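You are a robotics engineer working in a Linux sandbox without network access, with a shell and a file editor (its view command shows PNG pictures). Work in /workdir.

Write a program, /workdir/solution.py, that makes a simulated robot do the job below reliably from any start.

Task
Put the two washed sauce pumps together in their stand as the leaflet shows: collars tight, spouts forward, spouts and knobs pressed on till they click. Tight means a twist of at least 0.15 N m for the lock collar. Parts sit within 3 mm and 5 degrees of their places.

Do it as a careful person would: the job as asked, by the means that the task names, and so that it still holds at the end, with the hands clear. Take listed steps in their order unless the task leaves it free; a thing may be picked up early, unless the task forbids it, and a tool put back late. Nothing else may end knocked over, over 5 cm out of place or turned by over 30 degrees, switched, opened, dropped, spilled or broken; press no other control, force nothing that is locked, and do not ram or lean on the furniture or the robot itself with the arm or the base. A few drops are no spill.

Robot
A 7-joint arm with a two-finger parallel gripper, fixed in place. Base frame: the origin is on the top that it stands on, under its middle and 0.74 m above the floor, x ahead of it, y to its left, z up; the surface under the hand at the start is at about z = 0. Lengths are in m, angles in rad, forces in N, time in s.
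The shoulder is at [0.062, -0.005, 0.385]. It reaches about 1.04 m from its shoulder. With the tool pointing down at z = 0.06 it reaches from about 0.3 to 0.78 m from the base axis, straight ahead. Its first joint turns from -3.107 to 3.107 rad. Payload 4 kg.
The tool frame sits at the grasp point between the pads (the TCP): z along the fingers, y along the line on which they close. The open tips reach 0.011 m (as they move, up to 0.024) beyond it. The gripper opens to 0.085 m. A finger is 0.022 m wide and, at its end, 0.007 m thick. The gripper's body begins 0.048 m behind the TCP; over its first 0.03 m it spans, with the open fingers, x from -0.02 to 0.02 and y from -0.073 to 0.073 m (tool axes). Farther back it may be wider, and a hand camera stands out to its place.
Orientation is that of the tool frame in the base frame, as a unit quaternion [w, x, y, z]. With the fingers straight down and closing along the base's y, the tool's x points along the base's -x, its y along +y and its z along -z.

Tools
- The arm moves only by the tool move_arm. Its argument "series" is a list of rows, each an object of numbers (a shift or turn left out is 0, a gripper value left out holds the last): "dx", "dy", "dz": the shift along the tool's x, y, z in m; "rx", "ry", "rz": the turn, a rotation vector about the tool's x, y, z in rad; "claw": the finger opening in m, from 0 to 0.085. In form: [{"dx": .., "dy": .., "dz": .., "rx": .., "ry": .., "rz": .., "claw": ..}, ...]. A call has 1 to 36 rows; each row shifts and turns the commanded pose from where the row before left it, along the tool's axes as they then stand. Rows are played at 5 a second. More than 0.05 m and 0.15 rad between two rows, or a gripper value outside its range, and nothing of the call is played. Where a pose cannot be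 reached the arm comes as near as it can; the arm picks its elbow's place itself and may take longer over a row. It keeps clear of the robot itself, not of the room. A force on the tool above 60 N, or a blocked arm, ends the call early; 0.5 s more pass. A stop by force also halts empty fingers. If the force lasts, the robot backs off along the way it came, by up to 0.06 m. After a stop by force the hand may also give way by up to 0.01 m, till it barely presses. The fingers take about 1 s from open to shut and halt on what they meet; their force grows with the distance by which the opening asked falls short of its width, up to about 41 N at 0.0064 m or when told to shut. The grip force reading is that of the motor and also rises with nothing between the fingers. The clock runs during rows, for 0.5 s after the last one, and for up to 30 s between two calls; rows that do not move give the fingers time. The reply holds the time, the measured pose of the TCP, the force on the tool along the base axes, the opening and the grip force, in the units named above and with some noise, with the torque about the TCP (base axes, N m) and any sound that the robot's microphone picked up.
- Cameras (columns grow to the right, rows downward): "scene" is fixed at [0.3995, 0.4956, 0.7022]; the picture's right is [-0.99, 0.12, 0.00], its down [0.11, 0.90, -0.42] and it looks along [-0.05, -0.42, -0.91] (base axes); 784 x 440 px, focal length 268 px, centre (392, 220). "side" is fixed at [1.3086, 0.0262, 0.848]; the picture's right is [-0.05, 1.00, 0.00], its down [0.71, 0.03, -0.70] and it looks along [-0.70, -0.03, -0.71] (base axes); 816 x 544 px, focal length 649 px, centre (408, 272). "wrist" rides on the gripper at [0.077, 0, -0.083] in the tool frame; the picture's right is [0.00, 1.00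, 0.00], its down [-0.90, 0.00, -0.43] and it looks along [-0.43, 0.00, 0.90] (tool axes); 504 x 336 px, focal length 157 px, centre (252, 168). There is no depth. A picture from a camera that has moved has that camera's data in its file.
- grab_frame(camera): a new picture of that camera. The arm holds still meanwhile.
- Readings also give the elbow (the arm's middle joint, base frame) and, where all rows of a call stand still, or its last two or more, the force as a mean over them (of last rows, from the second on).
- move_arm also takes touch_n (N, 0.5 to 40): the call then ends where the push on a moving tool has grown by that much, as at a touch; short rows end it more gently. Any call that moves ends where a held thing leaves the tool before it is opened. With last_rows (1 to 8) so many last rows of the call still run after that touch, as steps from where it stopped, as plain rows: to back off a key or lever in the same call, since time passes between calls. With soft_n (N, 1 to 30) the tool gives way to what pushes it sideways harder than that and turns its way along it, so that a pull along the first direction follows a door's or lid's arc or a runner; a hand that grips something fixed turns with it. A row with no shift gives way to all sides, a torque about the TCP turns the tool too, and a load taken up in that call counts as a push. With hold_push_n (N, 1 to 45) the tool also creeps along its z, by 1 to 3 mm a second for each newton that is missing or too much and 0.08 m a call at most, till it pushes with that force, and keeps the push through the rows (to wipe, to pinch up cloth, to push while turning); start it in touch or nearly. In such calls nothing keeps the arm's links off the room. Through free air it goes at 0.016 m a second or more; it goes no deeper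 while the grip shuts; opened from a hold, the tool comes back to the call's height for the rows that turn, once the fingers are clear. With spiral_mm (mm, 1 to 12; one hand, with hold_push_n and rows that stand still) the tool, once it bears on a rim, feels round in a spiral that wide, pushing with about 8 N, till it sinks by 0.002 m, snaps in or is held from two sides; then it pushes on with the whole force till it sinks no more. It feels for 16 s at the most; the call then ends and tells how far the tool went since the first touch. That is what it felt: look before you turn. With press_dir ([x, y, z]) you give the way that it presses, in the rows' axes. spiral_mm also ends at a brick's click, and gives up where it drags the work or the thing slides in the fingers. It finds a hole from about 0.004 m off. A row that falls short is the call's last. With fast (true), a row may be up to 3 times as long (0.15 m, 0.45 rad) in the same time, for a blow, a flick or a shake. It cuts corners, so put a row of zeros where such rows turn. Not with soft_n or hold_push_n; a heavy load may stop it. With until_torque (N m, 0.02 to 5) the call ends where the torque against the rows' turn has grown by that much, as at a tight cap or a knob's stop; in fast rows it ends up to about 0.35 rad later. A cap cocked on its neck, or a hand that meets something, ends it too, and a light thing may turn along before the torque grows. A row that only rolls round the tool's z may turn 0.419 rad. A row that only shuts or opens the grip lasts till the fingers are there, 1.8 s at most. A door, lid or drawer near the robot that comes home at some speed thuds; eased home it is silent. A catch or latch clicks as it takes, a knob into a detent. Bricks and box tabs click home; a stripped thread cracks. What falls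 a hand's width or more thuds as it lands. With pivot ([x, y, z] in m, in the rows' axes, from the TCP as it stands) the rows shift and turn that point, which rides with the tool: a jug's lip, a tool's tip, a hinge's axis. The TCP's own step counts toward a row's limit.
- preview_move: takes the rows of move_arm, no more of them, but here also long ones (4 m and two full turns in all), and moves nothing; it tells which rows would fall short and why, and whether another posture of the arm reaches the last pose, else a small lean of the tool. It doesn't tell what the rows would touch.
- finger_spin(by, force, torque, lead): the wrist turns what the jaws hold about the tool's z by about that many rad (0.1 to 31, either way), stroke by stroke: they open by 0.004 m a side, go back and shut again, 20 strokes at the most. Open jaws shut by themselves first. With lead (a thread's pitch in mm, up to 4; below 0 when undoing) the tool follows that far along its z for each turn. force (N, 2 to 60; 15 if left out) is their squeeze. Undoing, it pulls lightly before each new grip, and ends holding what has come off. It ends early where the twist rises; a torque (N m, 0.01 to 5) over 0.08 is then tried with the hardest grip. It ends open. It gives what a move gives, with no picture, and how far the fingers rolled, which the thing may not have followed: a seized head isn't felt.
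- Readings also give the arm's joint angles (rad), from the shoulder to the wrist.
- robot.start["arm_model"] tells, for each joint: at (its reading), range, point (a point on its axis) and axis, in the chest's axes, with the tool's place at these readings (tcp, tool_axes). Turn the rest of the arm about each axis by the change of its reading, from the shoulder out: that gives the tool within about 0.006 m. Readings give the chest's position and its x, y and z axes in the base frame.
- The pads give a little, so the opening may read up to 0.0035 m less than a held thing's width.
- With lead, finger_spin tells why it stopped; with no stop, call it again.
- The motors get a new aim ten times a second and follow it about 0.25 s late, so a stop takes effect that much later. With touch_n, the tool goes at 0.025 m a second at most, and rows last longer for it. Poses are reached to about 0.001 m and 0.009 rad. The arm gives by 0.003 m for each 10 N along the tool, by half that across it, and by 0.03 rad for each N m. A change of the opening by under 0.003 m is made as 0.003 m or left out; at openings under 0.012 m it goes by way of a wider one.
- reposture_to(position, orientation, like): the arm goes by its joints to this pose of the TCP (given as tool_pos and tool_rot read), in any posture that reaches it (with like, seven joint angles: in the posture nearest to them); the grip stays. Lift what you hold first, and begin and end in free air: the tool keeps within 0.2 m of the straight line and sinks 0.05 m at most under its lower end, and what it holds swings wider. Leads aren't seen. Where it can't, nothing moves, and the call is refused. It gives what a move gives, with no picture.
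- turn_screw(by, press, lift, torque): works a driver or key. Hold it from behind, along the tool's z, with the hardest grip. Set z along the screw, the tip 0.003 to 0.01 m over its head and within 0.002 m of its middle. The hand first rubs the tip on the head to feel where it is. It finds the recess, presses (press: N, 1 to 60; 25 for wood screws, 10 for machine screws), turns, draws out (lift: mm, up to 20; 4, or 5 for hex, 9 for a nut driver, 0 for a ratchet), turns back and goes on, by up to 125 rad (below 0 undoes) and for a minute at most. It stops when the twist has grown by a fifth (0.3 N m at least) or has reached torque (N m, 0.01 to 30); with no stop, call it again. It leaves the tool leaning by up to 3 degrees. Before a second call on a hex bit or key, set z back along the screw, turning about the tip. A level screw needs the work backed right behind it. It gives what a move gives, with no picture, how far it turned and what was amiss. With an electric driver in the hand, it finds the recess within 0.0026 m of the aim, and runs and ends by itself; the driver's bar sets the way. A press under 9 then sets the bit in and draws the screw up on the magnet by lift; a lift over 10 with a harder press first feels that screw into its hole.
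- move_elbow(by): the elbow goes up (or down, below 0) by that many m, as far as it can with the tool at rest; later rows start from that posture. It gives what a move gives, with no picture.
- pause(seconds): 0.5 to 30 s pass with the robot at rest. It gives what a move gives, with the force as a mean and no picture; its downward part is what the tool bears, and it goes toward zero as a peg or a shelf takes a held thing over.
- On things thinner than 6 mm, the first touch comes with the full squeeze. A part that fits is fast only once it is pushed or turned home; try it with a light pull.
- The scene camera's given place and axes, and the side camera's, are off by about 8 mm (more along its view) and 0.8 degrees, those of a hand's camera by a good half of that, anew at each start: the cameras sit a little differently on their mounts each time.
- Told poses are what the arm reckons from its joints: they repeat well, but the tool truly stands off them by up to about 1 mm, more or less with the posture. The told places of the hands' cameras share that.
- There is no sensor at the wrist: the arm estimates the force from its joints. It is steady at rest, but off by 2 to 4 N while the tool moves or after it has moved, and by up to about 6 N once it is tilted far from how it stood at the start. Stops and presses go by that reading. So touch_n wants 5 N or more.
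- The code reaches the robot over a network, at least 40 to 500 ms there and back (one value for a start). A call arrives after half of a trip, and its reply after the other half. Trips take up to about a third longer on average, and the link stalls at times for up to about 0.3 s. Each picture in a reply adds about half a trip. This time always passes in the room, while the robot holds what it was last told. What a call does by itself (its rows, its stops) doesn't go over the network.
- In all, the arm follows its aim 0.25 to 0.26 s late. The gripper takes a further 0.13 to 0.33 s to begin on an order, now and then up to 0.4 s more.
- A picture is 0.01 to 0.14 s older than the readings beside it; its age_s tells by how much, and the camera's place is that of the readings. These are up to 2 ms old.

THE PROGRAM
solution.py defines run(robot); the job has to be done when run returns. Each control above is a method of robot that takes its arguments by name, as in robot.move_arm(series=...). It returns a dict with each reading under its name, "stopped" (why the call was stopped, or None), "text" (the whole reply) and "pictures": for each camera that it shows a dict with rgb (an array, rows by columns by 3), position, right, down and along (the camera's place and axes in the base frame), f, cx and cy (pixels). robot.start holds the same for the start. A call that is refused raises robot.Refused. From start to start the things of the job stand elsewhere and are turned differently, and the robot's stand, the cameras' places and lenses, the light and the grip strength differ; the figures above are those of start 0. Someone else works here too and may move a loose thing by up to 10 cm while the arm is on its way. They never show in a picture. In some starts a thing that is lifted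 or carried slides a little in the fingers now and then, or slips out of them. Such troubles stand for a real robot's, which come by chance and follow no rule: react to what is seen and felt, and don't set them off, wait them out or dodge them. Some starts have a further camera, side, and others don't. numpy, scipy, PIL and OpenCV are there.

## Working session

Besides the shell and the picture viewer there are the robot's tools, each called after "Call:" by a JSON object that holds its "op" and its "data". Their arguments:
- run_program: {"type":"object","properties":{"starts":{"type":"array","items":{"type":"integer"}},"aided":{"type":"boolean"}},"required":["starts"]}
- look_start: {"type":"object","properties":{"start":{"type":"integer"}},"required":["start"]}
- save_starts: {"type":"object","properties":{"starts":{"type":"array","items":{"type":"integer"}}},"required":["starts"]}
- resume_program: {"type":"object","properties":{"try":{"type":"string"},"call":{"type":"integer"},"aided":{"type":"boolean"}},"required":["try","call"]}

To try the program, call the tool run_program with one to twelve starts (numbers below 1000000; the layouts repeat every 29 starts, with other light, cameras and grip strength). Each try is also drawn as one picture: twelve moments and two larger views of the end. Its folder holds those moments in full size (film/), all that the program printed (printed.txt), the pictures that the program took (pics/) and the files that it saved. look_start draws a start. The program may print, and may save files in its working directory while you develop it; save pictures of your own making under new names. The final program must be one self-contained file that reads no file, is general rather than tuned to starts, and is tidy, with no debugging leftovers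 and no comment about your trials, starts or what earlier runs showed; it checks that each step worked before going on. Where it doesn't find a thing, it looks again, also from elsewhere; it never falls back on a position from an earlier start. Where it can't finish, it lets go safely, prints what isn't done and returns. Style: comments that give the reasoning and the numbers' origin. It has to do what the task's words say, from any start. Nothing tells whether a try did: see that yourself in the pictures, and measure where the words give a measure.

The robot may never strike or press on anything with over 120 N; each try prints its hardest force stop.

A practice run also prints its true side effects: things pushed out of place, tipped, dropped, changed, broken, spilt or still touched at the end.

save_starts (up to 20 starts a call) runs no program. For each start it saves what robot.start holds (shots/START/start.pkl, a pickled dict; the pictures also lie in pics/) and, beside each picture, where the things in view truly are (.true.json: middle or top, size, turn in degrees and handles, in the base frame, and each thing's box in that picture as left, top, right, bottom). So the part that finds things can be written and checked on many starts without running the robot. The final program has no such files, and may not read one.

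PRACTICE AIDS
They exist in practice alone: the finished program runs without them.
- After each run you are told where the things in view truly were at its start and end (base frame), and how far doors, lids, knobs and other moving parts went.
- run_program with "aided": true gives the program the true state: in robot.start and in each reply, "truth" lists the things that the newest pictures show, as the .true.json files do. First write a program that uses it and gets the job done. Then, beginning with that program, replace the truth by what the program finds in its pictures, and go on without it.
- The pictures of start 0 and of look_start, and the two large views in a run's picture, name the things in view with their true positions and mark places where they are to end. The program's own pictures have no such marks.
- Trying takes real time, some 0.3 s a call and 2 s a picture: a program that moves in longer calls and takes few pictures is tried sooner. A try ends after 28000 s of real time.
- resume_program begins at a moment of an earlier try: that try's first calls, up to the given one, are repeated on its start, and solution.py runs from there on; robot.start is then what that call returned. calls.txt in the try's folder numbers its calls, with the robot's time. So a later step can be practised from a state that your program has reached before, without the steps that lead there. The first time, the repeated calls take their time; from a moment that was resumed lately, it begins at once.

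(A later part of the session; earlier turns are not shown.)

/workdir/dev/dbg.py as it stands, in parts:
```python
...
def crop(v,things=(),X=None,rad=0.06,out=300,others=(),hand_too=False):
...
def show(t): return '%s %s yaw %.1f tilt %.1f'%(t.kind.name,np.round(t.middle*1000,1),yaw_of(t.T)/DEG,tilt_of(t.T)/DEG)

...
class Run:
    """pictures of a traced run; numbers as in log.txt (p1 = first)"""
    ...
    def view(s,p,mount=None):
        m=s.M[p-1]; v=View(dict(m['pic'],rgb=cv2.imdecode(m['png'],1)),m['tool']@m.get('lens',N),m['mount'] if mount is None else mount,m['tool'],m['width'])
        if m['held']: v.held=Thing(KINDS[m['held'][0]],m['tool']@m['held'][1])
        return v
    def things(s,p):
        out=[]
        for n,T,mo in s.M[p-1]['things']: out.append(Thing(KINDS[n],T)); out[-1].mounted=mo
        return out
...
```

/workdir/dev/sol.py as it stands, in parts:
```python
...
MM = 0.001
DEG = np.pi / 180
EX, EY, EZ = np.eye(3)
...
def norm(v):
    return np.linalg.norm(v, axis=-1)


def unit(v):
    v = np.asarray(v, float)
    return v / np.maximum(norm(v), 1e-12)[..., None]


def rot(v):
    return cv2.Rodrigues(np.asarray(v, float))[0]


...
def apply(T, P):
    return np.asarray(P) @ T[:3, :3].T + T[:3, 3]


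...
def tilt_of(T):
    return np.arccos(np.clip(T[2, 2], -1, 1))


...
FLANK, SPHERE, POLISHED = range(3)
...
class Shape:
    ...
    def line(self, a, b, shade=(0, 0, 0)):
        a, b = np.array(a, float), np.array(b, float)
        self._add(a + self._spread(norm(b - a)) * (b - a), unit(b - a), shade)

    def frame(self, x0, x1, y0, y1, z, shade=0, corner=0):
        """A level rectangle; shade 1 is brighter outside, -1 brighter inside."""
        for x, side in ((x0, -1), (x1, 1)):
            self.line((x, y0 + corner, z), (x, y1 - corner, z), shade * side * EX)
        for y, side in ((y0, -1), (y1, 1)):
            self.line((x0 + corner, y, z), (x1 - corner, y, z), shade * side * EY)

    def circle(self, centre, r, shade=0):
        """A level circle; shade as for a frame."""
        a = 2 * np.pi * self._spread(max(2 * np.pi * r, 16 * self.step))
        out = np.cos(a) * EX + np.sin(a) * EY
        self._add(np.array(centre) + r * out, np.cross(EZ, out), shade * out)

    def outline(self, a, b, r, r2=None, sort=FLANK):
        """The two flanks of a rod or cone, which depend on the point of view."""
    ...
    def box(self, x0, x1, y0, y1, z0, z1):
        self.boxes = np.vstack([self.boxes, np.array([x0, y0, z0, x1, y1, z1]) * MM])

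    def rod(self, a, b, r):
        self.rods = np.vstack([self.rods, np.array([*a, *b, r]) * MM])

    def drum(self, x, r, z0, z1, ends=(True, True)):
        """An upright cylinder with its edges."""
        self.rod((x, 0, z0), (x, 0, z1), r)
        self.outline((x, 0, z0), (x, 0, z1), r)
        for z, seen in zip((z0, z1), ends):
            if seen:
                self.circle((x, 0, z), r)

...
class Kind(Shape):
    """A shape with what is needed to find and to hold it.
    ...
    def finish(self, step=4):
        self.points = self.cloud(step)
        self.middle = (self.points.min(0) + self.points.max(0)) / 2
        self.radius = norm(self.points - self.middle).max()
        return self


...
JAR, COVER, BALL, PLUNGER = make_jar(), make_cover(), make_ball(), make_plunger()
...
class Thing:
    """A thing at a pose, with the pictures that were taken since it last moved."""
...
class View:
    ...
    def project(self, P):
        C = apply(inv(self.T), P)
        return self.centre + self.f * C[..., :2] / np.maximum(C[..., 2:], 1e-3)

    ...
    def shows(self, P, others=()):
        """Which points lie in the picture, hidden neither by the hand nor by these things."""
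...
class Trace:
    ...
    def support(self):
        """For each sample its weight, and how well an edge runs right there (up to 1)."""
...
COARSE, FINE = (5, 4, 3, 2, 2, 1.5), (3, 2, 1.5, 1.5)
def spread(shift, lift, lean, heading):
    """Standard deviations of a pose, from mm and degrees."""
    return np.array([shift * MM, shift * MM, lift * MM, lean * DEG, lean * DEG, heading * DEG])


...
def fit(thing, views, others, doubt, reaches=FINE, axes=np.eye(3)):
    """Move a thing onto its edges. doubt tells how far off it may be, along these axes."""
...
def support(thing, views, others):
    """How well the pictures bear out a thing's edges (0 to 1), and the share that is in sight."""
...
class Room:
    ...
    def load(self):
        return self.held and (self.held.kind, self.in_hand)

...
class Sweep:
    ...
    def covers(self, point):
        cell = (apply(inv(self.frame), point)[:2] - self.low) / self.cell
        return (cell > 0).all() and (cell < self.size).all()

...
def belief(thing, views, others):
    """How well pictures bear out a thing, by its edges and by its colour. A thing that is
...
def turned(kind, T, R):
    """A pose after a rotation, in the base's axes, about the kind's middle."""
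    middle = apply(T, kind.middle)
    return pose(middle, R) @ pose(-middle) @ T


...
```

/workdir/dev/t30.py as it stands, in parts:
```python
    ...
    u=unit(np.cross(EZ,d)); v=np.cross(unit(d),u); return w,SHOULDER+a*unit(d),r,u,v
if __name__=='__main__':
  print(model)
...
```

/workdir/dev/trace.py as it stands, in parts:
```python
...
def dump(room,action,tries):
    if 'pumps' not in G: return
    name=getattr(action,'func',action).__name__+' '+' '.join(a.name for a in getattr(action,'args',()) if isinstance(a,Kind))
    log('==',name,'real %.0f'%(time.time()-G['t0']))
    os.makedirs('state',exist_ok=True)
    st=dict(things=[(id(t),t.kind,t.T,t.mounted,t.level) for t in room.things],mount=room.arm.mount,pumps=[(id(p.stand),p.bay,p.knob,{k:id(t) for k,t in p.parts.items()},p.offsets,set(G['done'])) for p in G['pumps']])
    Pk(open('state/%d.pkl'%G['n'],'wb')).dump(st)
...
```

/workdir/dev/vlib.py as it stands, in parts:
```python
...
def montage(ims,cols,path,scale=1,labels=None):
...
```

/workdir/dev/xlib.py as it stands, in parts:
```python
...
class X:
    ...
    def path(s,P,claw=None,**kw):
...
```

View /tmp/a.png

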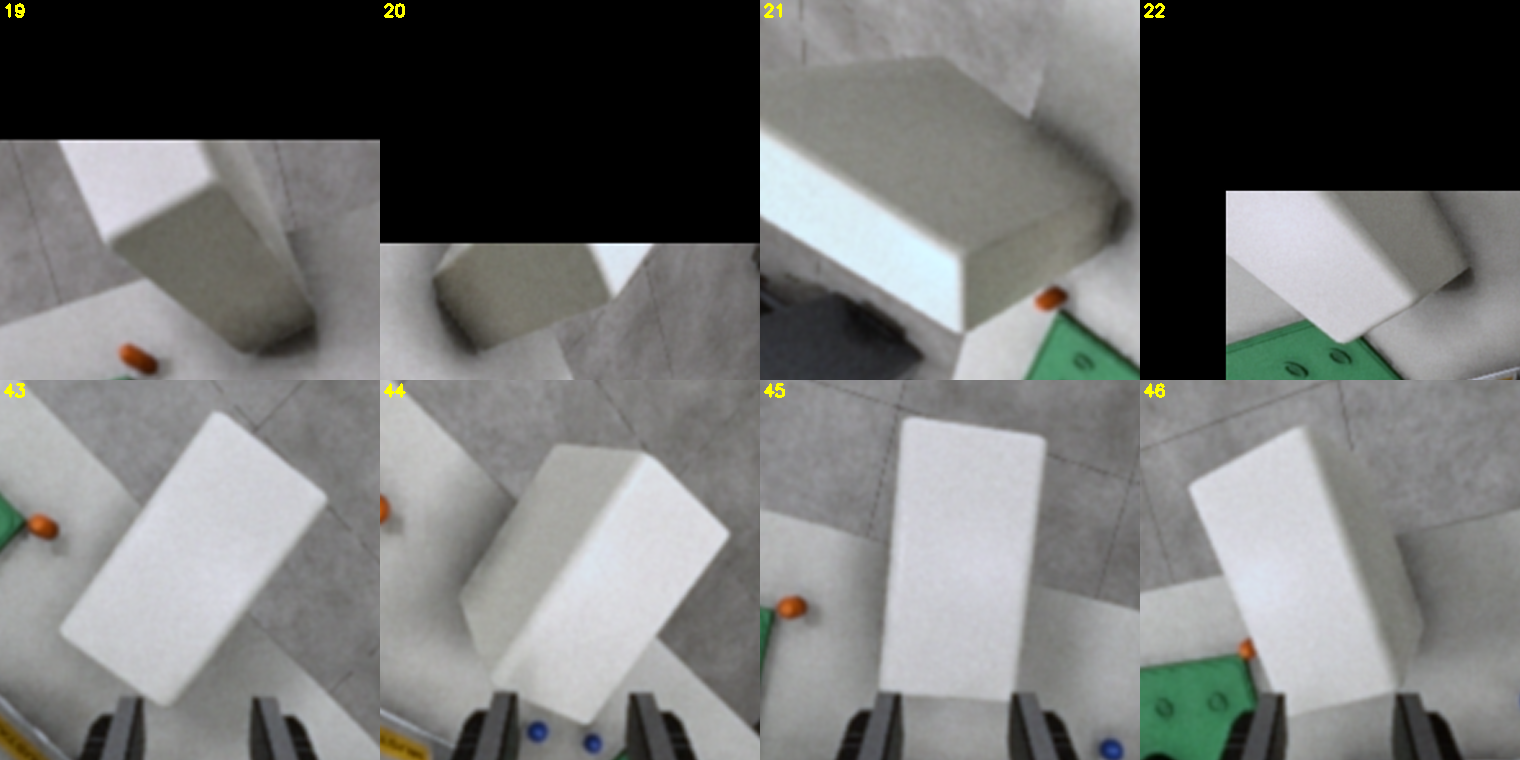

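```bash
cd /workdir/dev && cat ../src/f_room.py; cat > /tmp/a.py <<'E'
from dbg import *
R=Run('034_start170')
ims=[]
for p,X in [(16,(0.596,0.21,0.054)),(17,(0.596,0.21,0.054)),(49,(0.478,-0.063,0.054)),(50,(0.478,-0.063,0.054)),(54,(0.583,0.034,0.062)),(55,(0.583,0.034,0.062)),(60,(0.583,0.034,0.062)),(61,(0.583,0.034,0.062))]:
    ims.append(crop(R.view(p),[],np.array(X),0.11,380))
montage(ims,4,'/tmp/a.png')
E
./py /tmp/a.py
```

```text
# ---------------------------------------------------------------------------
# The room: what stands where, free ways through it, and places to look from.
# ---------------------------------------------------------------------------

# Room to spare on the way: the arm cuts corners by about a centimetre at full speed.
TRAVEL_ROOM = 18 * MM
# The table's back edge, at the wall, is 0.6 m behind the stand; 2 cm more are kept free.
WALL = 0.58
# Half the thickness of the forearm and the elbow, with a centimetre to spare.
ARM_RADIUS = 55 * MM


class Obstacles:
    """Points on everything that the hand has to keep clear of, over a level floor."""

    def __init__(self, things, floor=0.0):
        self.points = np.vstack([apply(t.T, t.kind.points) for t in things])
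        self.things, self.floor = things, floor
        self.wall = next((inv(t.T)[0] for t in things if t.kind is SURROUNDINGS), np.array([0, 0, 0, 1.0]))

    def tree(self):
        return cKDTree(self.points)

    def around(self, point, radius):
        """The same, but quicker to ask, for a hand that stays near a point."""
        near = copy.copy(self)
        near.points = self.points[norm(self.points - point) < radius]
        return near

    def from_wall(self, P):
        return P @ self.wall[:3] + self.wall[3] + WALL

    def forearm_room(self, T):
        """How far the lower half of the forearm is from them at these tool poses."""
        wrist, elbow = wrist_and_elbow(T)
        P = np.linspace(wrist, (wrist + elbow) / 2, 4)
        return self.tree.query(P, distance_upper_bound=ARM_RADIUS + 2 * TRAVEL_ROOM)[0].min(0) - ARM_RADIUS

    def room(self, shape, corners, T, enough):
        """How far a shape at a pose is from them; more than enough is not worked out."""
        world = apply(T, corners)
        low, high = world.min(0) - enough, world.max(0) + enough
        P = self.points
        for k in (2, 0, 1):
            P = P[(P[:, k] > low[k]) & (P[:, k] < high[k])]
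        least = min(world[:, 2].min() - self.floor, self.from_wall(world).min(), enough)
        if low[2] < MAT_TOP:
            least = min(least, (world[:, 2] - ground_under(world, self.things)).min())
        return min(least, shape.distance(apply(inv(T), P)).min()) if len(P) else least

    def hand_room(self, T, width, load=None, enough=TRAVEL_ROOM):
        """The same for the hand, and for a load in it: a kind and its pose in the tool frame."""
        shape = hand(round(width / MM))
        least = min(self.room(shape, shape.corners, T, enough), self.forearm_room(T))
        if load:
            least = min(least, self.room(load[0], load[0].points, T @ load[1], enough))
        return least


def at_height(point, height):
    return np.r_[point[:2], height, point[3:]]


def chart_points(a, b):
    """From one chart point to another, both included, about half a row apart."""
    change = np.abs(b - a)
    length = norm(change[:3] * (1, max(a[0], b[0]) + 0.2, 1)) + HAND_LENGTH * norm(change[4:])
    return np.linspace(a, b, int(max(length / 0.025, (change[1] + change[3]) / 0.12)) + 2)


def chart_line(*corners):
    """Poses along straight lines between chart points, the first left out."""
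    return [from_chart(p) for a, b in zip(corners, corners[1:]) for p in chart_points(a, b)[1:]]


def route(start, goal, obstacles, width, load=None):
    """A free way from a chart point to a pose, or None. A part is carried low over the bench and
    raised only where it has to be, since one that falls from high up can bounce off the bench."""
    end = to_chart(goal)

    def free(poses, needed=TRAVEL_ROOM - 2 * MM):
        return all(obstacles.hand_room(T, width, load) >= needed for T in poses)

    def way_out(point):
        """A spot at or beside a point from which the hand can go straight up; under the leaning
        leaflet it can't. Next to the point itself the way can't have more room than that has."""
        needed = min(obstacles.hand_room(from_chart(point), width, load) - 2 * MM, 4 * MM)
        for reach, angle in [(0, 0), *itertools.product((0.03, 0.06, 0.1), np.arange(8) * np.pi / 4)]:
            spot = point + np.r_[reach * np.cos(angle), reach * np.sin(angle) / point[0], np.zeros(4)]
            if free(chart_line(point, spot, at_height(spot, max(spot[2], 0.33))), needed):
                return spot
        return None

    direct = chart_line(start, end)
    if (load is None or end[2] < start[2]) and free(direct):
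        return direct[:-1] + [goal]
    first, last = way_out(start), way_out(end)
    if first is None or last is None:
        return None
    points = chart_points(first, at_height(last, first[2]))
    for k in range(1, len(points)):
        while not free([from_chart(points[k])]):
            points[k:, 2] += 0.015
            if points[k, 2] > 0.56:
                return None
    # Each climb is a steep ramp that ends a step early, so that a cut corner does no harm.
    points[:, 2] = np.r_[points[1:, 2], max(points[-1, 2], last[2])]
    for k in range(len(points) - 2, -1, -1):
        points[k, 2] = max(points[k, 2], points[k + 1, 2] - 0.04)
    # The ramps may lead under something that overhangs; then the way goes over at its full height.
    for over in (points, [at_height(first, points[-1, 2]), points[-1]], [at_height(p, 0.42) for p in (first, last)]):
        if free(chart_line(*over)[:-1], 10 * MM):
            return chart_line(start, first, *over, last, end)[:-1] + [goal]
    return None


def travel_cost(start, T):
    """Roughly the seconds that it takes from a chart point to a pose."""
    change = np.abs(to_chart(T) - start)
    return max(norm(change[:3] * (1, 0.5, 1)) / 0.23, (change[3] + norm(change[4:])) / 0.67)


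def tool_turns():
    """Tool orientations to choose from: upright, or leaning by 20 or 40 degrees."""
    leans = [np.eye(3)] + [rot(lean * DEG * np.array([np.cos(a), np.sin(a), 0]))
                           for lean in (20, 40) for a in np.arange(8) * np.pi / 4]
    return np.array([lean @ rot(a * EZ) @ DOWN for lean in leans for a in np.arange(12) * np.pi / 6])


TOOL_TURNS = tool_turns()
# The camera's place in the tool frame, and a line of sight from it that the fingers leave
# free: 17 degrees off the tool's axis, a little above the middle of the picture.
LENS, SIGHT = np.array([0.077, 0, -0.083]), np.array([-0.29, 0, 0.957])


class Room:
    """What the robot knows of the things round it, and its moves among them."""

    def __init__(self, robot):
        self.arm = Arm(robot)
        # What the survey finds: the things, and the y of the ketchup bay in the stand's frame.
        self.things, self.ketchup = [], None
        # The part in the hand, its pose there, the hold on it, and the tool's pose when it was taken.
        self.held = self.in_hand = self.hold = self.origin = None
        # Where a part of each kind was last known to be, and a height that the hand keeps above.
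        self.lost, self.floor = {}, 0.0

    def of(self, kind):
        return [t for t in self.things if t.kind is kind]

    def loose(self, kind):
        return [t for t in self.of(kind) if not t.mounted]

    def lose(self, thing):
        self.things.remove(thing)
        self.lost[thing.kind] = thing.middle

    def others(self, *left_out):
        return [t for t in self.things if t is not self.held and t not in left_out]

    def obstacles(self, *left_out):
        return Obstacles(self.others(*left_out), self.floor)

    def load(self):
        return self.held and (self.held.kind, self.in_hand)

    def snap(self):
        view = self.arm.snap()
        if self.held:
            self.held.T = view.tool @ self.in_hand
            view.held = Thing(self.held.kind, self.held.T)
        return view

    def way_to(self, T, opening=None):
        width = max(self.arm.width, opening or 0)
        return route(self.arm.chart(), T, self.obstacles(), width, self.load())

    def go(self, way, opening=None):
        """Follow a way. As the hand turns, the elbow may sag aside towards the wall or the bench.
        The hand then waits while it is raised, which leaves it up to 75 mm off its highest place."""
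        arm, obstacles, least = self.arm, self.obstacles(), 0
        while way:
            elbows, highest = arm.foresee(way)[0], wrist_and_elbow(np.array(way))[1]
            near = (obstacles.from_wall(elbows) < ARM_RADIUS) | (elbows[:, 2] < 0.48)
            count = max(min(np.flatnonzero(near & (norm(elbows - highest) > 0.075)), default=len(way)), least)
            if count:
                if (least or self.held) and not arm.can_follow(way[:count]):
                    raise Tangled("the arm's joints would run into their stops")
                arm.follow(way[:count], opening)
            way, least = way[count:], 4
            if way:
                arm.read(arm.call('move_elbow', by=0.3))

    def untangle(self):
        """Back to the plain posture, with the elbow up and the wrist not flipped over. The hand
        first goes high and leans out in line with the forearm, where it hardly swings in this."""
        arm, here = self.arm, to_chart(self.arm.T)
        way = route(here, from_chart([0.4, here[1], 0.4, here[3], 0, -50 * DEG]), self.obstacles(), arm.width)
        with contextlib.suppress(Tangled):
            arm.follow(way or [arm.T])
        if arm.T[2, 3] > 0.35:
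            _, bearing, _, roll, *_ = map(float, to_chart(arm.T))
            arm.read(arm.call('reposture_to', position=arm.reply['tool_pos'], orientation=arm.reply['tool_rot'],
                              like=[bearing, 0.35, 0, 1.8, 0, 0.2, roll - np.pi]))

    def travel(self, T, opening=None):
        way = self.way_to(T, opening)
        if way is None:
            raise Trouble('no free way was found')
        self.go(way, opening)

    def look_at(self, point, distance=0.2, wish=EZ, unlike=(), target=None, side=np.zeros(3)):
        """Take a picture of a point from about that far and from about the wished direction,
        from another one than these earlier pictures, with the camera on that side of the hand."""
        toward = np.tile(-TOOL_TURNS @ SIGHT, (3, 1))
        extra = np.repeat([0, 0.06, 0.13], len(TOOL_TURNS))
        eyes = point + toward * (distance + extra)[:, None]
        poses = np.tile(np.eye(4), (len(eyes), 1, 1))
        poses[:, :3, :3] = np.tile(TOOL_TURNS, (3, 1, 1))
        poses[:, :3, 3] = eyes - poses[:, :3, :3] @ LENS
        cost = strain(poses) + 25 * extra + 12 * (1 - toward @ unit(wish)) + 3 * (1 + poses[:, 2, 2])
        cost -= 6 * poses[:, :3, 0] @ side
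        for view in unlike:
            apart = np.arccos(np.clip(toward @ unit(view.T[:3, 3] - point), -1, 1))
            cost += 4 * np.maximum(1 - apart / (30 * DEG), 0)
        start, obstacles = self.arm.chart(), self.obstacles()
        order = [k for k in np.argsort(cost) if np.isfinite(cost[k])]
        order.sort(key=lambda k: cost[k] + 0.35 * travel_cost(start, poses[k]))
        blocks = [(t.kind, inv(t.T)) for t in self.others(target)]

        def usable(k):
            ahead = [point + 0.02 * toward[k]]
            return (obstacles.hand_room(poses[k], self.arm.width, self.load()) >= TRAVEL_ROOM
                    and not any(kind.hides(apply(back, ahead), apply(back, eyes[k]))[0] for kind, back in blocks))

        best = None
        for way in filter(None, (self.way_to(poses[k]) for k in itertools.islice(filter(usable, order), 11))):
            # With joint 5 near a quarter turn, the next move may flip the wrist over.
            plain = abs(self.arm.foresee(way)[1][4]) < 1.2
            if (plain or best is None) and self.arm.can_follow(way):
                best = way
                if plain:
                    break
        if best is None:
            raise Trouble('no place to look from was found')
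        self.go(best)
        return self.snap()
```

View /tmp/a.png

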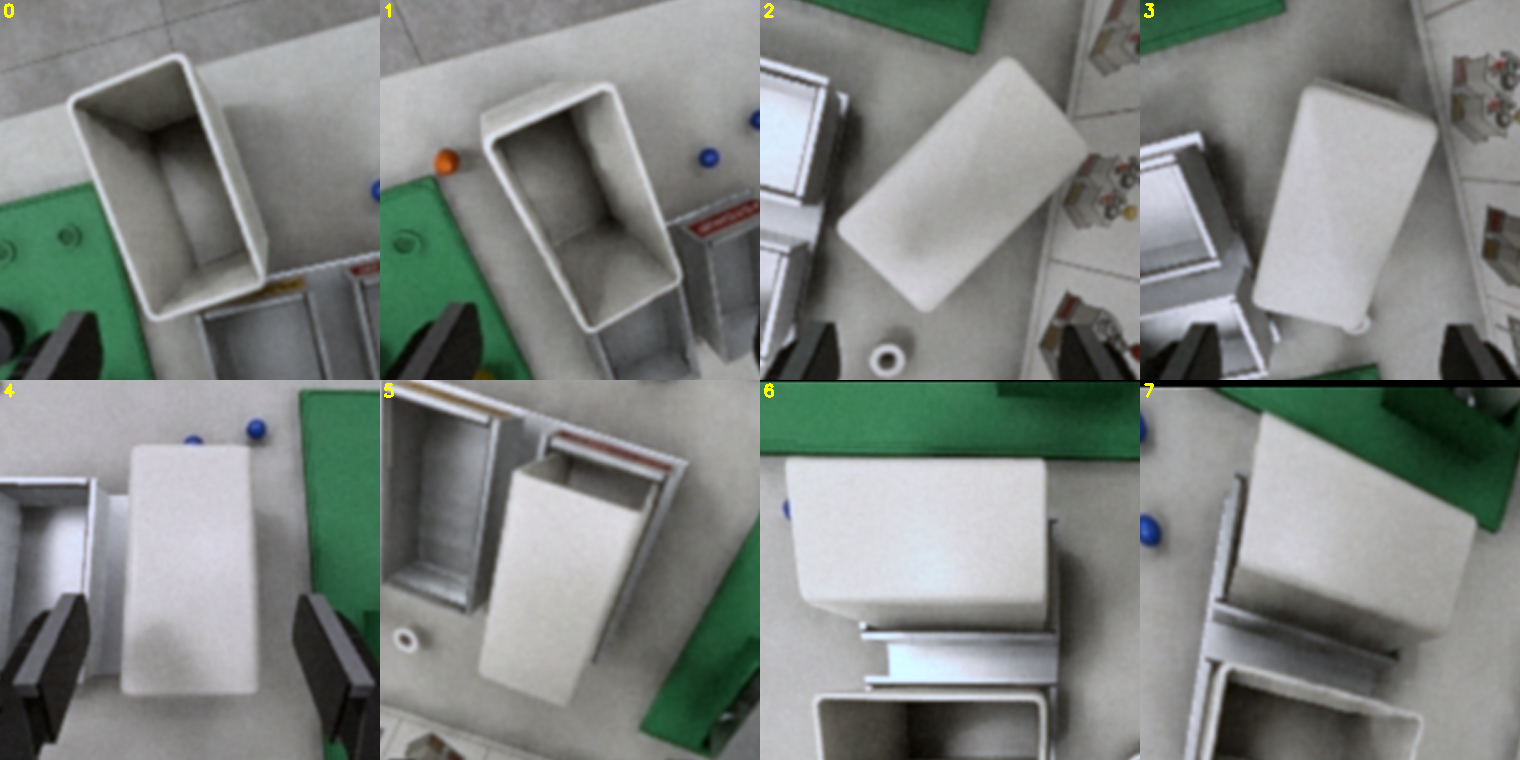

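```bash
cd /workdir/dev && cat > /tmp/a.py <<'E'
from dbg import *
import os
G=np.array([(x,y,108) for x in range(-42,43,7) for y in range(-18,19,6)])*MM
def uneven(T,v,others):
    P=apply(T,G); c=unit(v.T[:3,3]-P.mean(0))@T[:3,2]
    if c<0.3 or norm(v.T[:3,3]-P.mean(0))>0.36: return None
    s=v.shows(P,others)
    if s.mean()<0.7: return None
    g=v.at(v.image,v.project(P[s])[None])[0].mean(1)
    A=np.c_[np.ones(s.sum()),G[s,:2]]; r=g-A@np.linalg.lstsq(A,g,rcond=None)[0]
    return c,g.std()/g.mean(),r.std()/g.mean()
res={'open':[],'shut':[]}
for d in sorted(glob.glob('/workdir/runs/03[14]_start*')):
    R=Run(os.path.basename(d))
    for p in range(1,min(len(R.M),45)):
        T=R.things(p)
        tr=[t for t in R.M[p-1]['truth'] or [] if t['name']=='sauce jar' and t['tilt']<3]
        if any(t.kind is COVER and t.mounted for t in T) or R.M[p-1]['held']: continue
        for j in T:
            if j.kind is JAR and any(norm(j.middle-t['centre'])<0.003 for t in tr):
                v=R.view(p)
                for k in (0,1,3):
                    u=uneven(turned(JAR,j.T,rot(k*np.pi/2*j.T[:3,1])),v,[t for t in T if t is not j])
                    if u: res['shut' if k else 'open'].append(u)
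for k,a in res.items():
    a=np.array(a); print(k,len(a)); print(np.percentile(a,[0,2,10,50,90,98,100],axis=0).round(3).T)
R=Run('034_start170')
for p,at in ((19,45),(21,45),(43,45),(44,45),(45,47),(46,47),(49,51),(50,51),(54,57),(55,57),(60,61),(61,61)):
    T=R.things(at); j=min([t for t in T if t.kind is JAR],key=lambda t:norm(t.middle-np.array({45:(0.666,0.246,0.05),47:(0.666,0.246,0.05),51:(.478,-.063,.05)}.get(at,(.583,.034,.06)))))
    print(p,[np.round(uneven(turned(JAR,j.T,rot(k*np.pi/2*j.T[:3,1])),R.view(p),[t for t in T if t is not j]) or 0,3).tolist() for k in range(4)])
E
./py /tmp/a.py
```

```text
open 204
[[0.449 0.519 0.644 0.866 0.992 0.997 0.999]
 [0.134 0.165 0.202 0.327 0.451 0.522 0.598]
 [0.101 0.118 0.153 0.235 0.346 0.42  0.477]]
shut 44
[[0.301 0.313 0.334 0.46  0.698 0.744 0.786]
 [0.074 0.079 0.099 0.18  0.261 0.335 0.487]
 [0.026 0.032 0.05  0.084 0.136 0.222 0.485]]
19 [0, 0, 0, [0.589, 0.158, 0.092]]
21 [0, 0, [0.427, 0.01, 0.008], [0.399, 0.13, 0.101]]
43 [0, 0, [0.998, 0.023, 0.019], 0]
44 [0, 0, [0.834, 0.039, 0.023], 0]
45 [0, 0, [0.991, 0.023, 0.018], 0]
46 [0, 0, [0.916, 0.03, 0.022], 0]
49 [0, 0, 0, [0.986, 0.077, 0.061]]
50 [0, 0, 0, [0.919, 0.036, 0.021]]
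54 [[0.995, 0.082, 0.056], 0, 0, 0]
55 [[0.861, 0.067, 0.017], 0, 0, 0]
60 [[0.897, 0.026, 0.021], 0, 0, 0]
61 [[0.868, 0.087, 0.024], 0, 0, 0]
```

```bash
cd /workdir/dev && sed -i 's/A=np.c_\[np.ones(s.sum()),G\[s,:2\]\];/A=np.c_[np.ones(s.sum()),G[s,:2],G[s,:2]**2];/; s/if c<0.3 or/if c<0.4 or/; s/range(-42,43,7) for y in range(-18,19,6)/range(-42,43,6) for y in range(-20,21,5)/' /tmp/a.py && ./py /tmp/a.py
```

```text
open 204
[[0.449 0.519 0.644 0.866 0.992 0.997 0.999]
 [0.139 0.167 0.207 0.325 0.458 0.524 0.602]
 [0.06  0.097 0.116 0.228 0.325 0.378 0.44 ]]
shut 33
[[0.417 0.418 0.428 0.529 0.724 0.755 0.786]
 [0.083 0.089 0.099 0.181 0.234 0.347 0.429]
 [0.019 0.019 0.023 0.034 0.088 0.211 0.395]]
19 [0, 0, 0, [0.589, 0.154, 0.034]]
21 [0, 0, [0.427, 0.012, 0.009], 0]
43 [0, 0, [0.998, 0.022, 0.011], 0]
44 [0, 0, [0.834, 0.039, 0.014], 0]
45 [0, 0, [0.991, 0.024, 0.011], 0]
46 [0, 0, [0.916, 0.032, 0.012], 0]
49 [0, 0, 0, [0.986, 0.078, 0.042]]
50 [0, 0, 0, [0.919, 0.037, 0.019]]
54 [[0.995, 0.079, 0.036], 0, 0, 0]
55 [[0.861, 0.068, 0.014], 0, 0, 0]
60 [[0.897, 0.025, 0.012], 0, 0, 0]
61 [[0.868, 0.086, 0.023], 0, 0, 0]
```

```bash
cd /workdir/dev && cat > /tmp/a.py <<'E'
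from dbg import *
C=pickle.load(open('/tmp/covers.pkl','rb'))
ims=[];S=[]
for name,c,ps in C:
    if name in('028_start159',) or c[2]>0.035 or name=='034_start189' or len(ps)<10 and name!='021_start3': continue
    R=Run(name); c=np.array(c); p=ps[-1]
    t=min([t for t in R.things(p) if t.kind is COVER],key=lambda t:norm(t.middle-c),default=None)
    if t is None or norm(t.middle-c)>0.008: print('skip',name,c); continue
    tr=[x for x in R.M[p-1]['truth'] if x['name']=='pump cover' and x['centre'][2]<0.05][0]
    print(name,p,show(t),np.round((t.middle-c)*1000,1),tr['yaw'],tr['tilt'],'%.2f'%belief(t,[R.view(p-1),R.view(p-2)],R.things(p)))
    S.append((name,t.T,ps))
    for q in (p-2,p-1): ims.append(crop(R.view(q),[t],c,0.085,380,[]))
pickle.dump(S,open('/tmp/covers2.pkl','wb'))
montage(ims[:12],4,'/tmp/a.png')
E
./py /tmp/a.py
```

```text
021_start3 36 cover [ 730.8 -430.6   27.9] yaw 12.2 tilt 79.2 [-0.2 -2.6 -1.1] 124.0 79 0.44
021_start3 43 cover [ 737.5 -440.9   27.4] yaw 5.2 tilt 79.6 [-0.5 -1.9 -2.6] 119.0 78 0.45
026_start124 46 cover [  83.4 -206.7   23.9] yaw -83.4 tilt 80.6 [ 0.4  1.3 -1.1] 8.0 81 0.48
027_start130 65 cover [ 173.5 -770.2   29.1] yaw -29.7 tilt 78.5 [-0.5  0.8  0.1] 79.0 78 0.47
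029_start157 55 cover [ 595.7 -428.3   24.4] yaw 122.7 tilt 80.5 [-0.3 -1.3 -0.6] -148.0 81 0.50
031_start161 51 cover [ 676.6 -447.3   23.4] yaw -12.6 tilt 81.0 [-2.4  1.7 -1.6] 78.0 81 0.48
031_start186 66 cover [ 596.5 -427.9   24.9] yaw 121.6 tilt 81.1 [ 0.5 -0.9 -0.1] -148.0 81 0.45
034_start166 36 cover [ 656.8 -413.8   25.8] yaw 168.4 tilt 77.7 [ 0.8  0.2 -2.2] -86.0 78 0.46
034_start169 46 cover [ 746.7 -411.    29.5] yaw -1.5 tilt 78.1 [0.7 1.  0.5] 110.0 79 0.50
```

View /tmp/a.png

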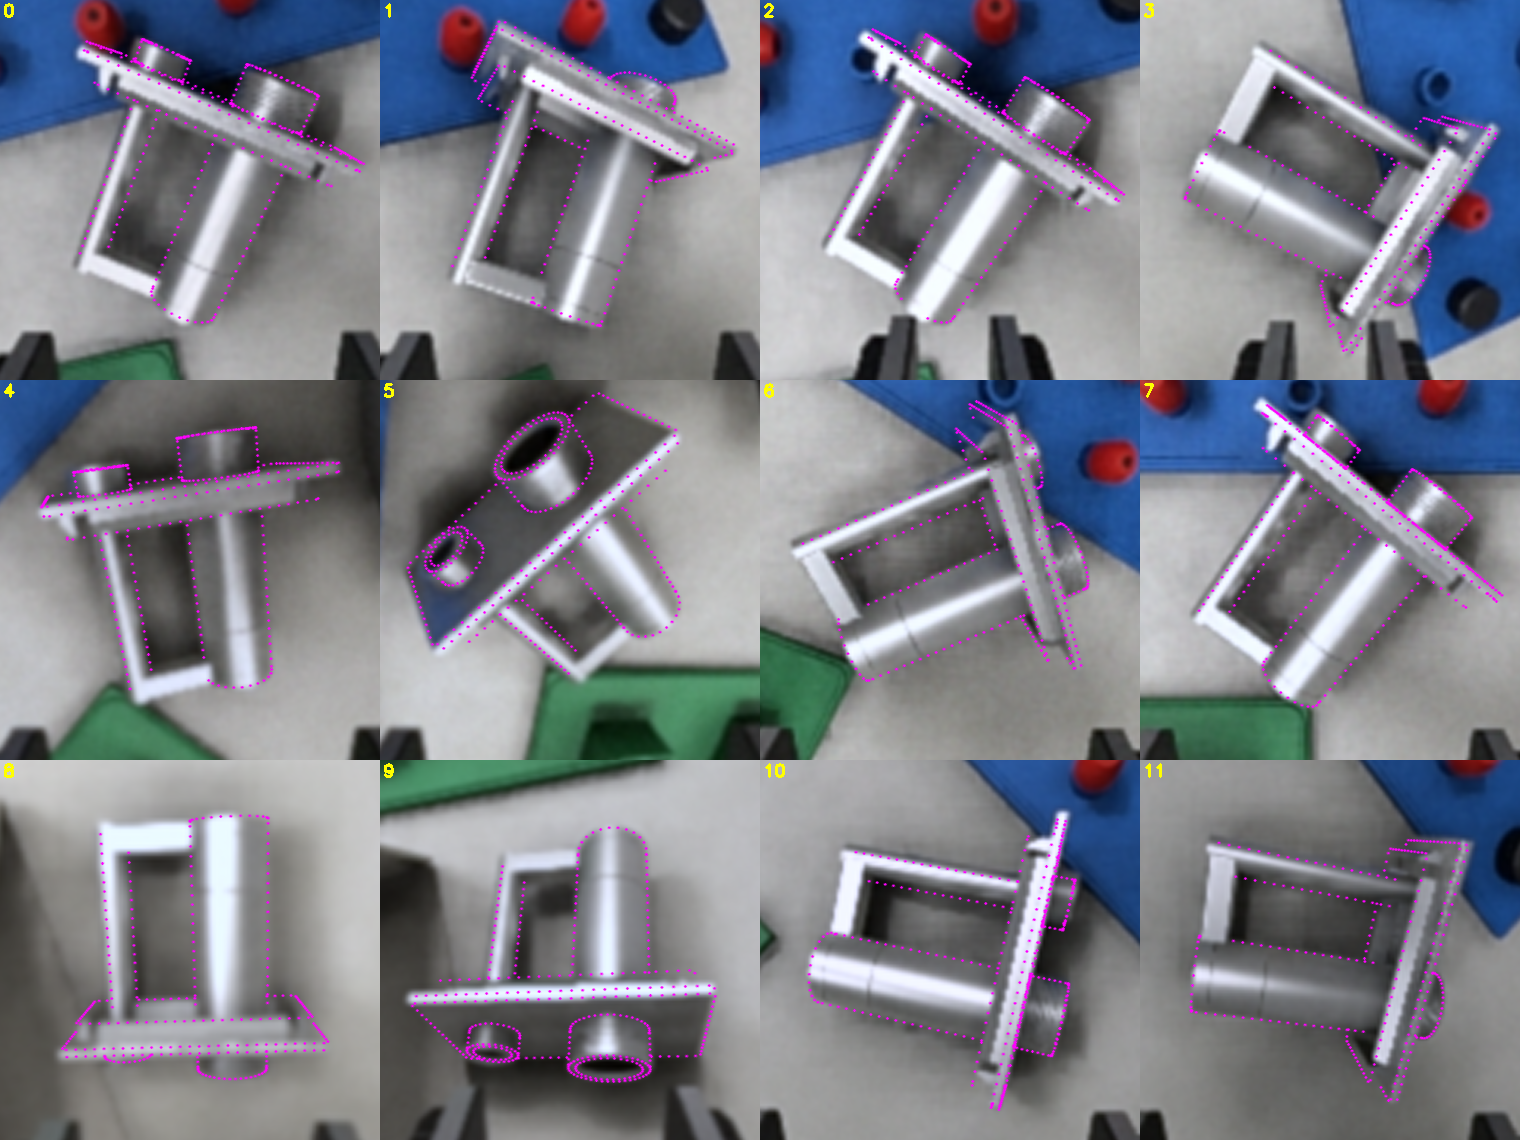

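```bash
cd /workdir/dev && cat > t27.py <<'E'
from dbg import *
import sol,sys
def make(p):
    k = Kind('cover', 4, 1, COVER.rests, COVER.falls, (EZ,))
    k.frame(-55.7, 55.7, -30.7, 30.7, 93.7)
    k.frame(-55.7, 55.7, -30.7, 30.7, 90.6)
    k.box(-55.7, 55.7, -30.7, 30.7, 90.6, 93.7)
    if p['strips']:
        for s in (-1,1):
            k.line((-p['la'],s*p['lb'],p['lz']),(p['la'],s*p['lb'],p['lz']))
            k.box(-p['la'],p['la'],*sorted((s*p['lb'],s*(p['lb']-2))),p['lz'],90.6)
            if p['strips']>1: k.line((s*p['sa'],-p['sb'],p['lz']),(s*p['sa'],p['sb'],p['lz']))
            k.box(*sorted((s*p['sa'],s*(p['sa']-2))),-p['sb'],p['sb'],p['lz'],90.6)
    else:
        k.frame(-50, 50, -25, 25, 81); k.box(-50, 50, -25, 25, 81, 90.6)
    k.rod((-17,0,0),(-17,0,90.6),p['cr']); k.circle((-17,0,0),p['cr'])
    if p['cg']!=2: k.outline((-17,0,0),(-17,0,81),p['cr'])
    if p['cg']: k.outline((-17,0,0),(-17,0,81),p['cr'],sort=POLISHED)
    k.rod((p['rx'],0,2),(p['rx'],0,90.6),p['rr'])
    k.outline((p['rx'],0,p['b1']),(p['rx'],0,81),p['rr'],sort=POLISHED if p['rg'] else FLANK)
    k.box(0,32,-p['bw'],p['bw'],p['b0'],p['b1'])
    if p['bridge']:
        for y in (-p['bw'],p['bw']):
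            for z in (p['b0'],p['b1']): k.line((0,y,z),(28,y,z))
    k.step = 2.5
    k.drum(-17, 16.2, 93.7, 110.2)
    k.circle((-17, 0, 110.2), 13.3)
    k.drum(32, 10.7, 93.7, 102.7)
    k.circle((32, 0, 102.7), 8)
    k.finish(); k.middle=COVER.middle
    return k
D=[]
for name,T,ps in pickle.load(open('/tmp/covers2.pkl','rb')):
    R=Run(name); p=ps[-1]; tr=[x for x in R.M[p-1]['truth'] if x['name']=='pump cover' and x['centre'][2]<0.05][0]
    D.append((T,[R.view(q) for q in (p-2,p-1,p)],np.array(tr['centre']),tr['tilt']))
def score(p,full=False):
    k=make(p); out=[]
    for T,V,c,tilt in D:
        t=Thing(k,T); fit(t,V,[],spread(3,3,3,3),FINE)
        row=[support(t,V,[])[0],*(t.middle-c)*1000,tilt_of(t.T)/DEG-tilt]
        if full:
            w=Thing(k,turned(k,t.T,rot(np.pi*t.T[:3,2]))); fit(w,V,[],spread(6,4,8,10),COARSE); row.append(support(w,V,[])[0])
        out.append(row)
    return np.array(out)
P0=dict(strips=0,la=42,lb=25,lz=81,sa=50,sb=18,cr=16.5,cg=0,rx=32,rr=5.75,rg=0,bw=5.5,b0=2,b1=12,bridge=0)
def rep(p,tag):
    s=score(p,True); print(tag,'mean',s.mean(0).round(2),'rms',np.sqrt((s[:,1:5]**2).mean(0)).round(1),'min margin %.2f'%(s[:,0]-s[:,5]).min(),flush=True)
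if __name__=='__main__':
    rep(P0,'old')
    for ch in (dict(bridge=1),dict(rg=1),dict(cg=1),dict(cg=2),dict(strips=1),dict(strips=2)): rep({**P0,**ch},ch)
    p={**P0,'bridge':1,'strips':2,'rg':1,'cg':1}
    best=score(p)[:,0].mean()
    for it in range(3):
        for key,st in dict(lb=.7,lz=.7,sa=1,cr=.4,rx=.5,rr=.5,bw=.7,b0=.6,b1=.6).items():
            for s in (st,-st):
                while True:
                    q={**p,key:round(p[key]+s,1)}; v=score(q)[:,0].mean()
                    if v>best+0.0005: best,p=v,q
                    else: break
        print(p,best,flush=True)
    rep(p,'opt')
    for ch in (dict(bridge=0),dict(rg=0),dict(cg=0),dict(cg=2),dict(strips=1)): rep({**p,**ch},ch)
E
time ./py t27.py
```

```text
old mean [ 0.49 -0.22  0.16 -0.52 -0.19  0.37] rms [0.9 1.2 0.8 0.5] min margin -0.00
{'bridge': 1} mean [ 0.51 -0.11  0.31 -0.36  0.12  0.36] rms [0.9 1.2 0.7 0.5] min margin 0.04
{'rg': 1} mean [ 0.51  0.07  0.21 -0.27 -0.04  0.37] rms [0.7 1.  0.6 0.5] min margin -0.00
{'cg': 1} mean [ 0.5  -0.31  0.15 -0.53 -0.17  0.35] rms [0.9 1.2 0.8 0.5] min margin 0.07
{'cg': 2} mean [ 0.51 -0.43  0.18 -0.61 -0.26  0.33] rms [0.9 1.1 0.8 0.6] min margin 0.11
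{'strips': 1} mean [ 0.5  -0.22  0.18 -0.5  -0.19  0.38] rms [0.9 1.2 0.8 0.5] min margin -0.00
{'strips': 2} mean [ 0.5  -0.21  0.17 -0.5  -0.2   0.38] rms [0.9 1.2 0.8 0.5] min margin 0.01
{'strips': 2, 'la': 42, 'lb': 23.6, 'lz': 81, 'sa': 50, 'sb': 18, 'cr': 15.7, 'cg': 1, 'rx': 33.0, 'rr': 5.75, 'rg': 1, 'bw': 5.5, 'b0': 1.4, 'b1': 12, 'bridge': 1} 0.5445554880949374
{'strips': 2, 'la': 42, 'lb': 23.6, 'lz': 81, 'sa': 49, 'sb': 18, 'cr': 15.7, 'cg': 1, 'rx': 33.0, 'rr': 5.75, 'rg': 1, 'bw': 5.5, 'b0': 1.4, 'b1': 12, 'bridge': 1} 0.545431916687016
{'strips': 2, 'la': 42, 'lb': 23.6, 'lz': 81, 'sa': 49, 'sb': 18, 'cr': 15.7, 'cg': 1, 'rx': 33.0, 'rr': 5.75, 'rg': 1, 'bw': 5.5, 'b0': 1.4, 'b1': 12, 'bridge': 1} 0.545431916687016
opt mean [ 0.55 -0.    0.43  0.11  0.22  0.32] rms [0.7 1.  0.7 0.5] min margin 0.18
{'bridge': 0} mean [ 0.54 -0.05  0.38  0.11  0.16  0.33] rms [0.8 1.  0.6 0.7] min margin 0.15
{'rg': 0} mean [ 0.53 -0.01  0.24 -0.1   0.18  0.33] rms [0.8 1.1 0.6 0.5] min margin 0.12
{'cg': 0} mean [0.54 0.19 0.33 0.06 0.23 0.34] rms [0.7 1.  0.6 0.5] min margin 0.13
{'cg': 2} mean [ 0.56 -0.03  0.53  0.02  0.17  0.31] rms [0.8 0.9 0.7 0.5] min margin 0.22
{'strips': 1} mean [0.55 0.   0.45 0.1  0.23 0.32] rms [0.7 1.  0.7 0.5] min margin 0.19
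real	0m31.251s
user	0m30.368s
sys	0m0.267s
```

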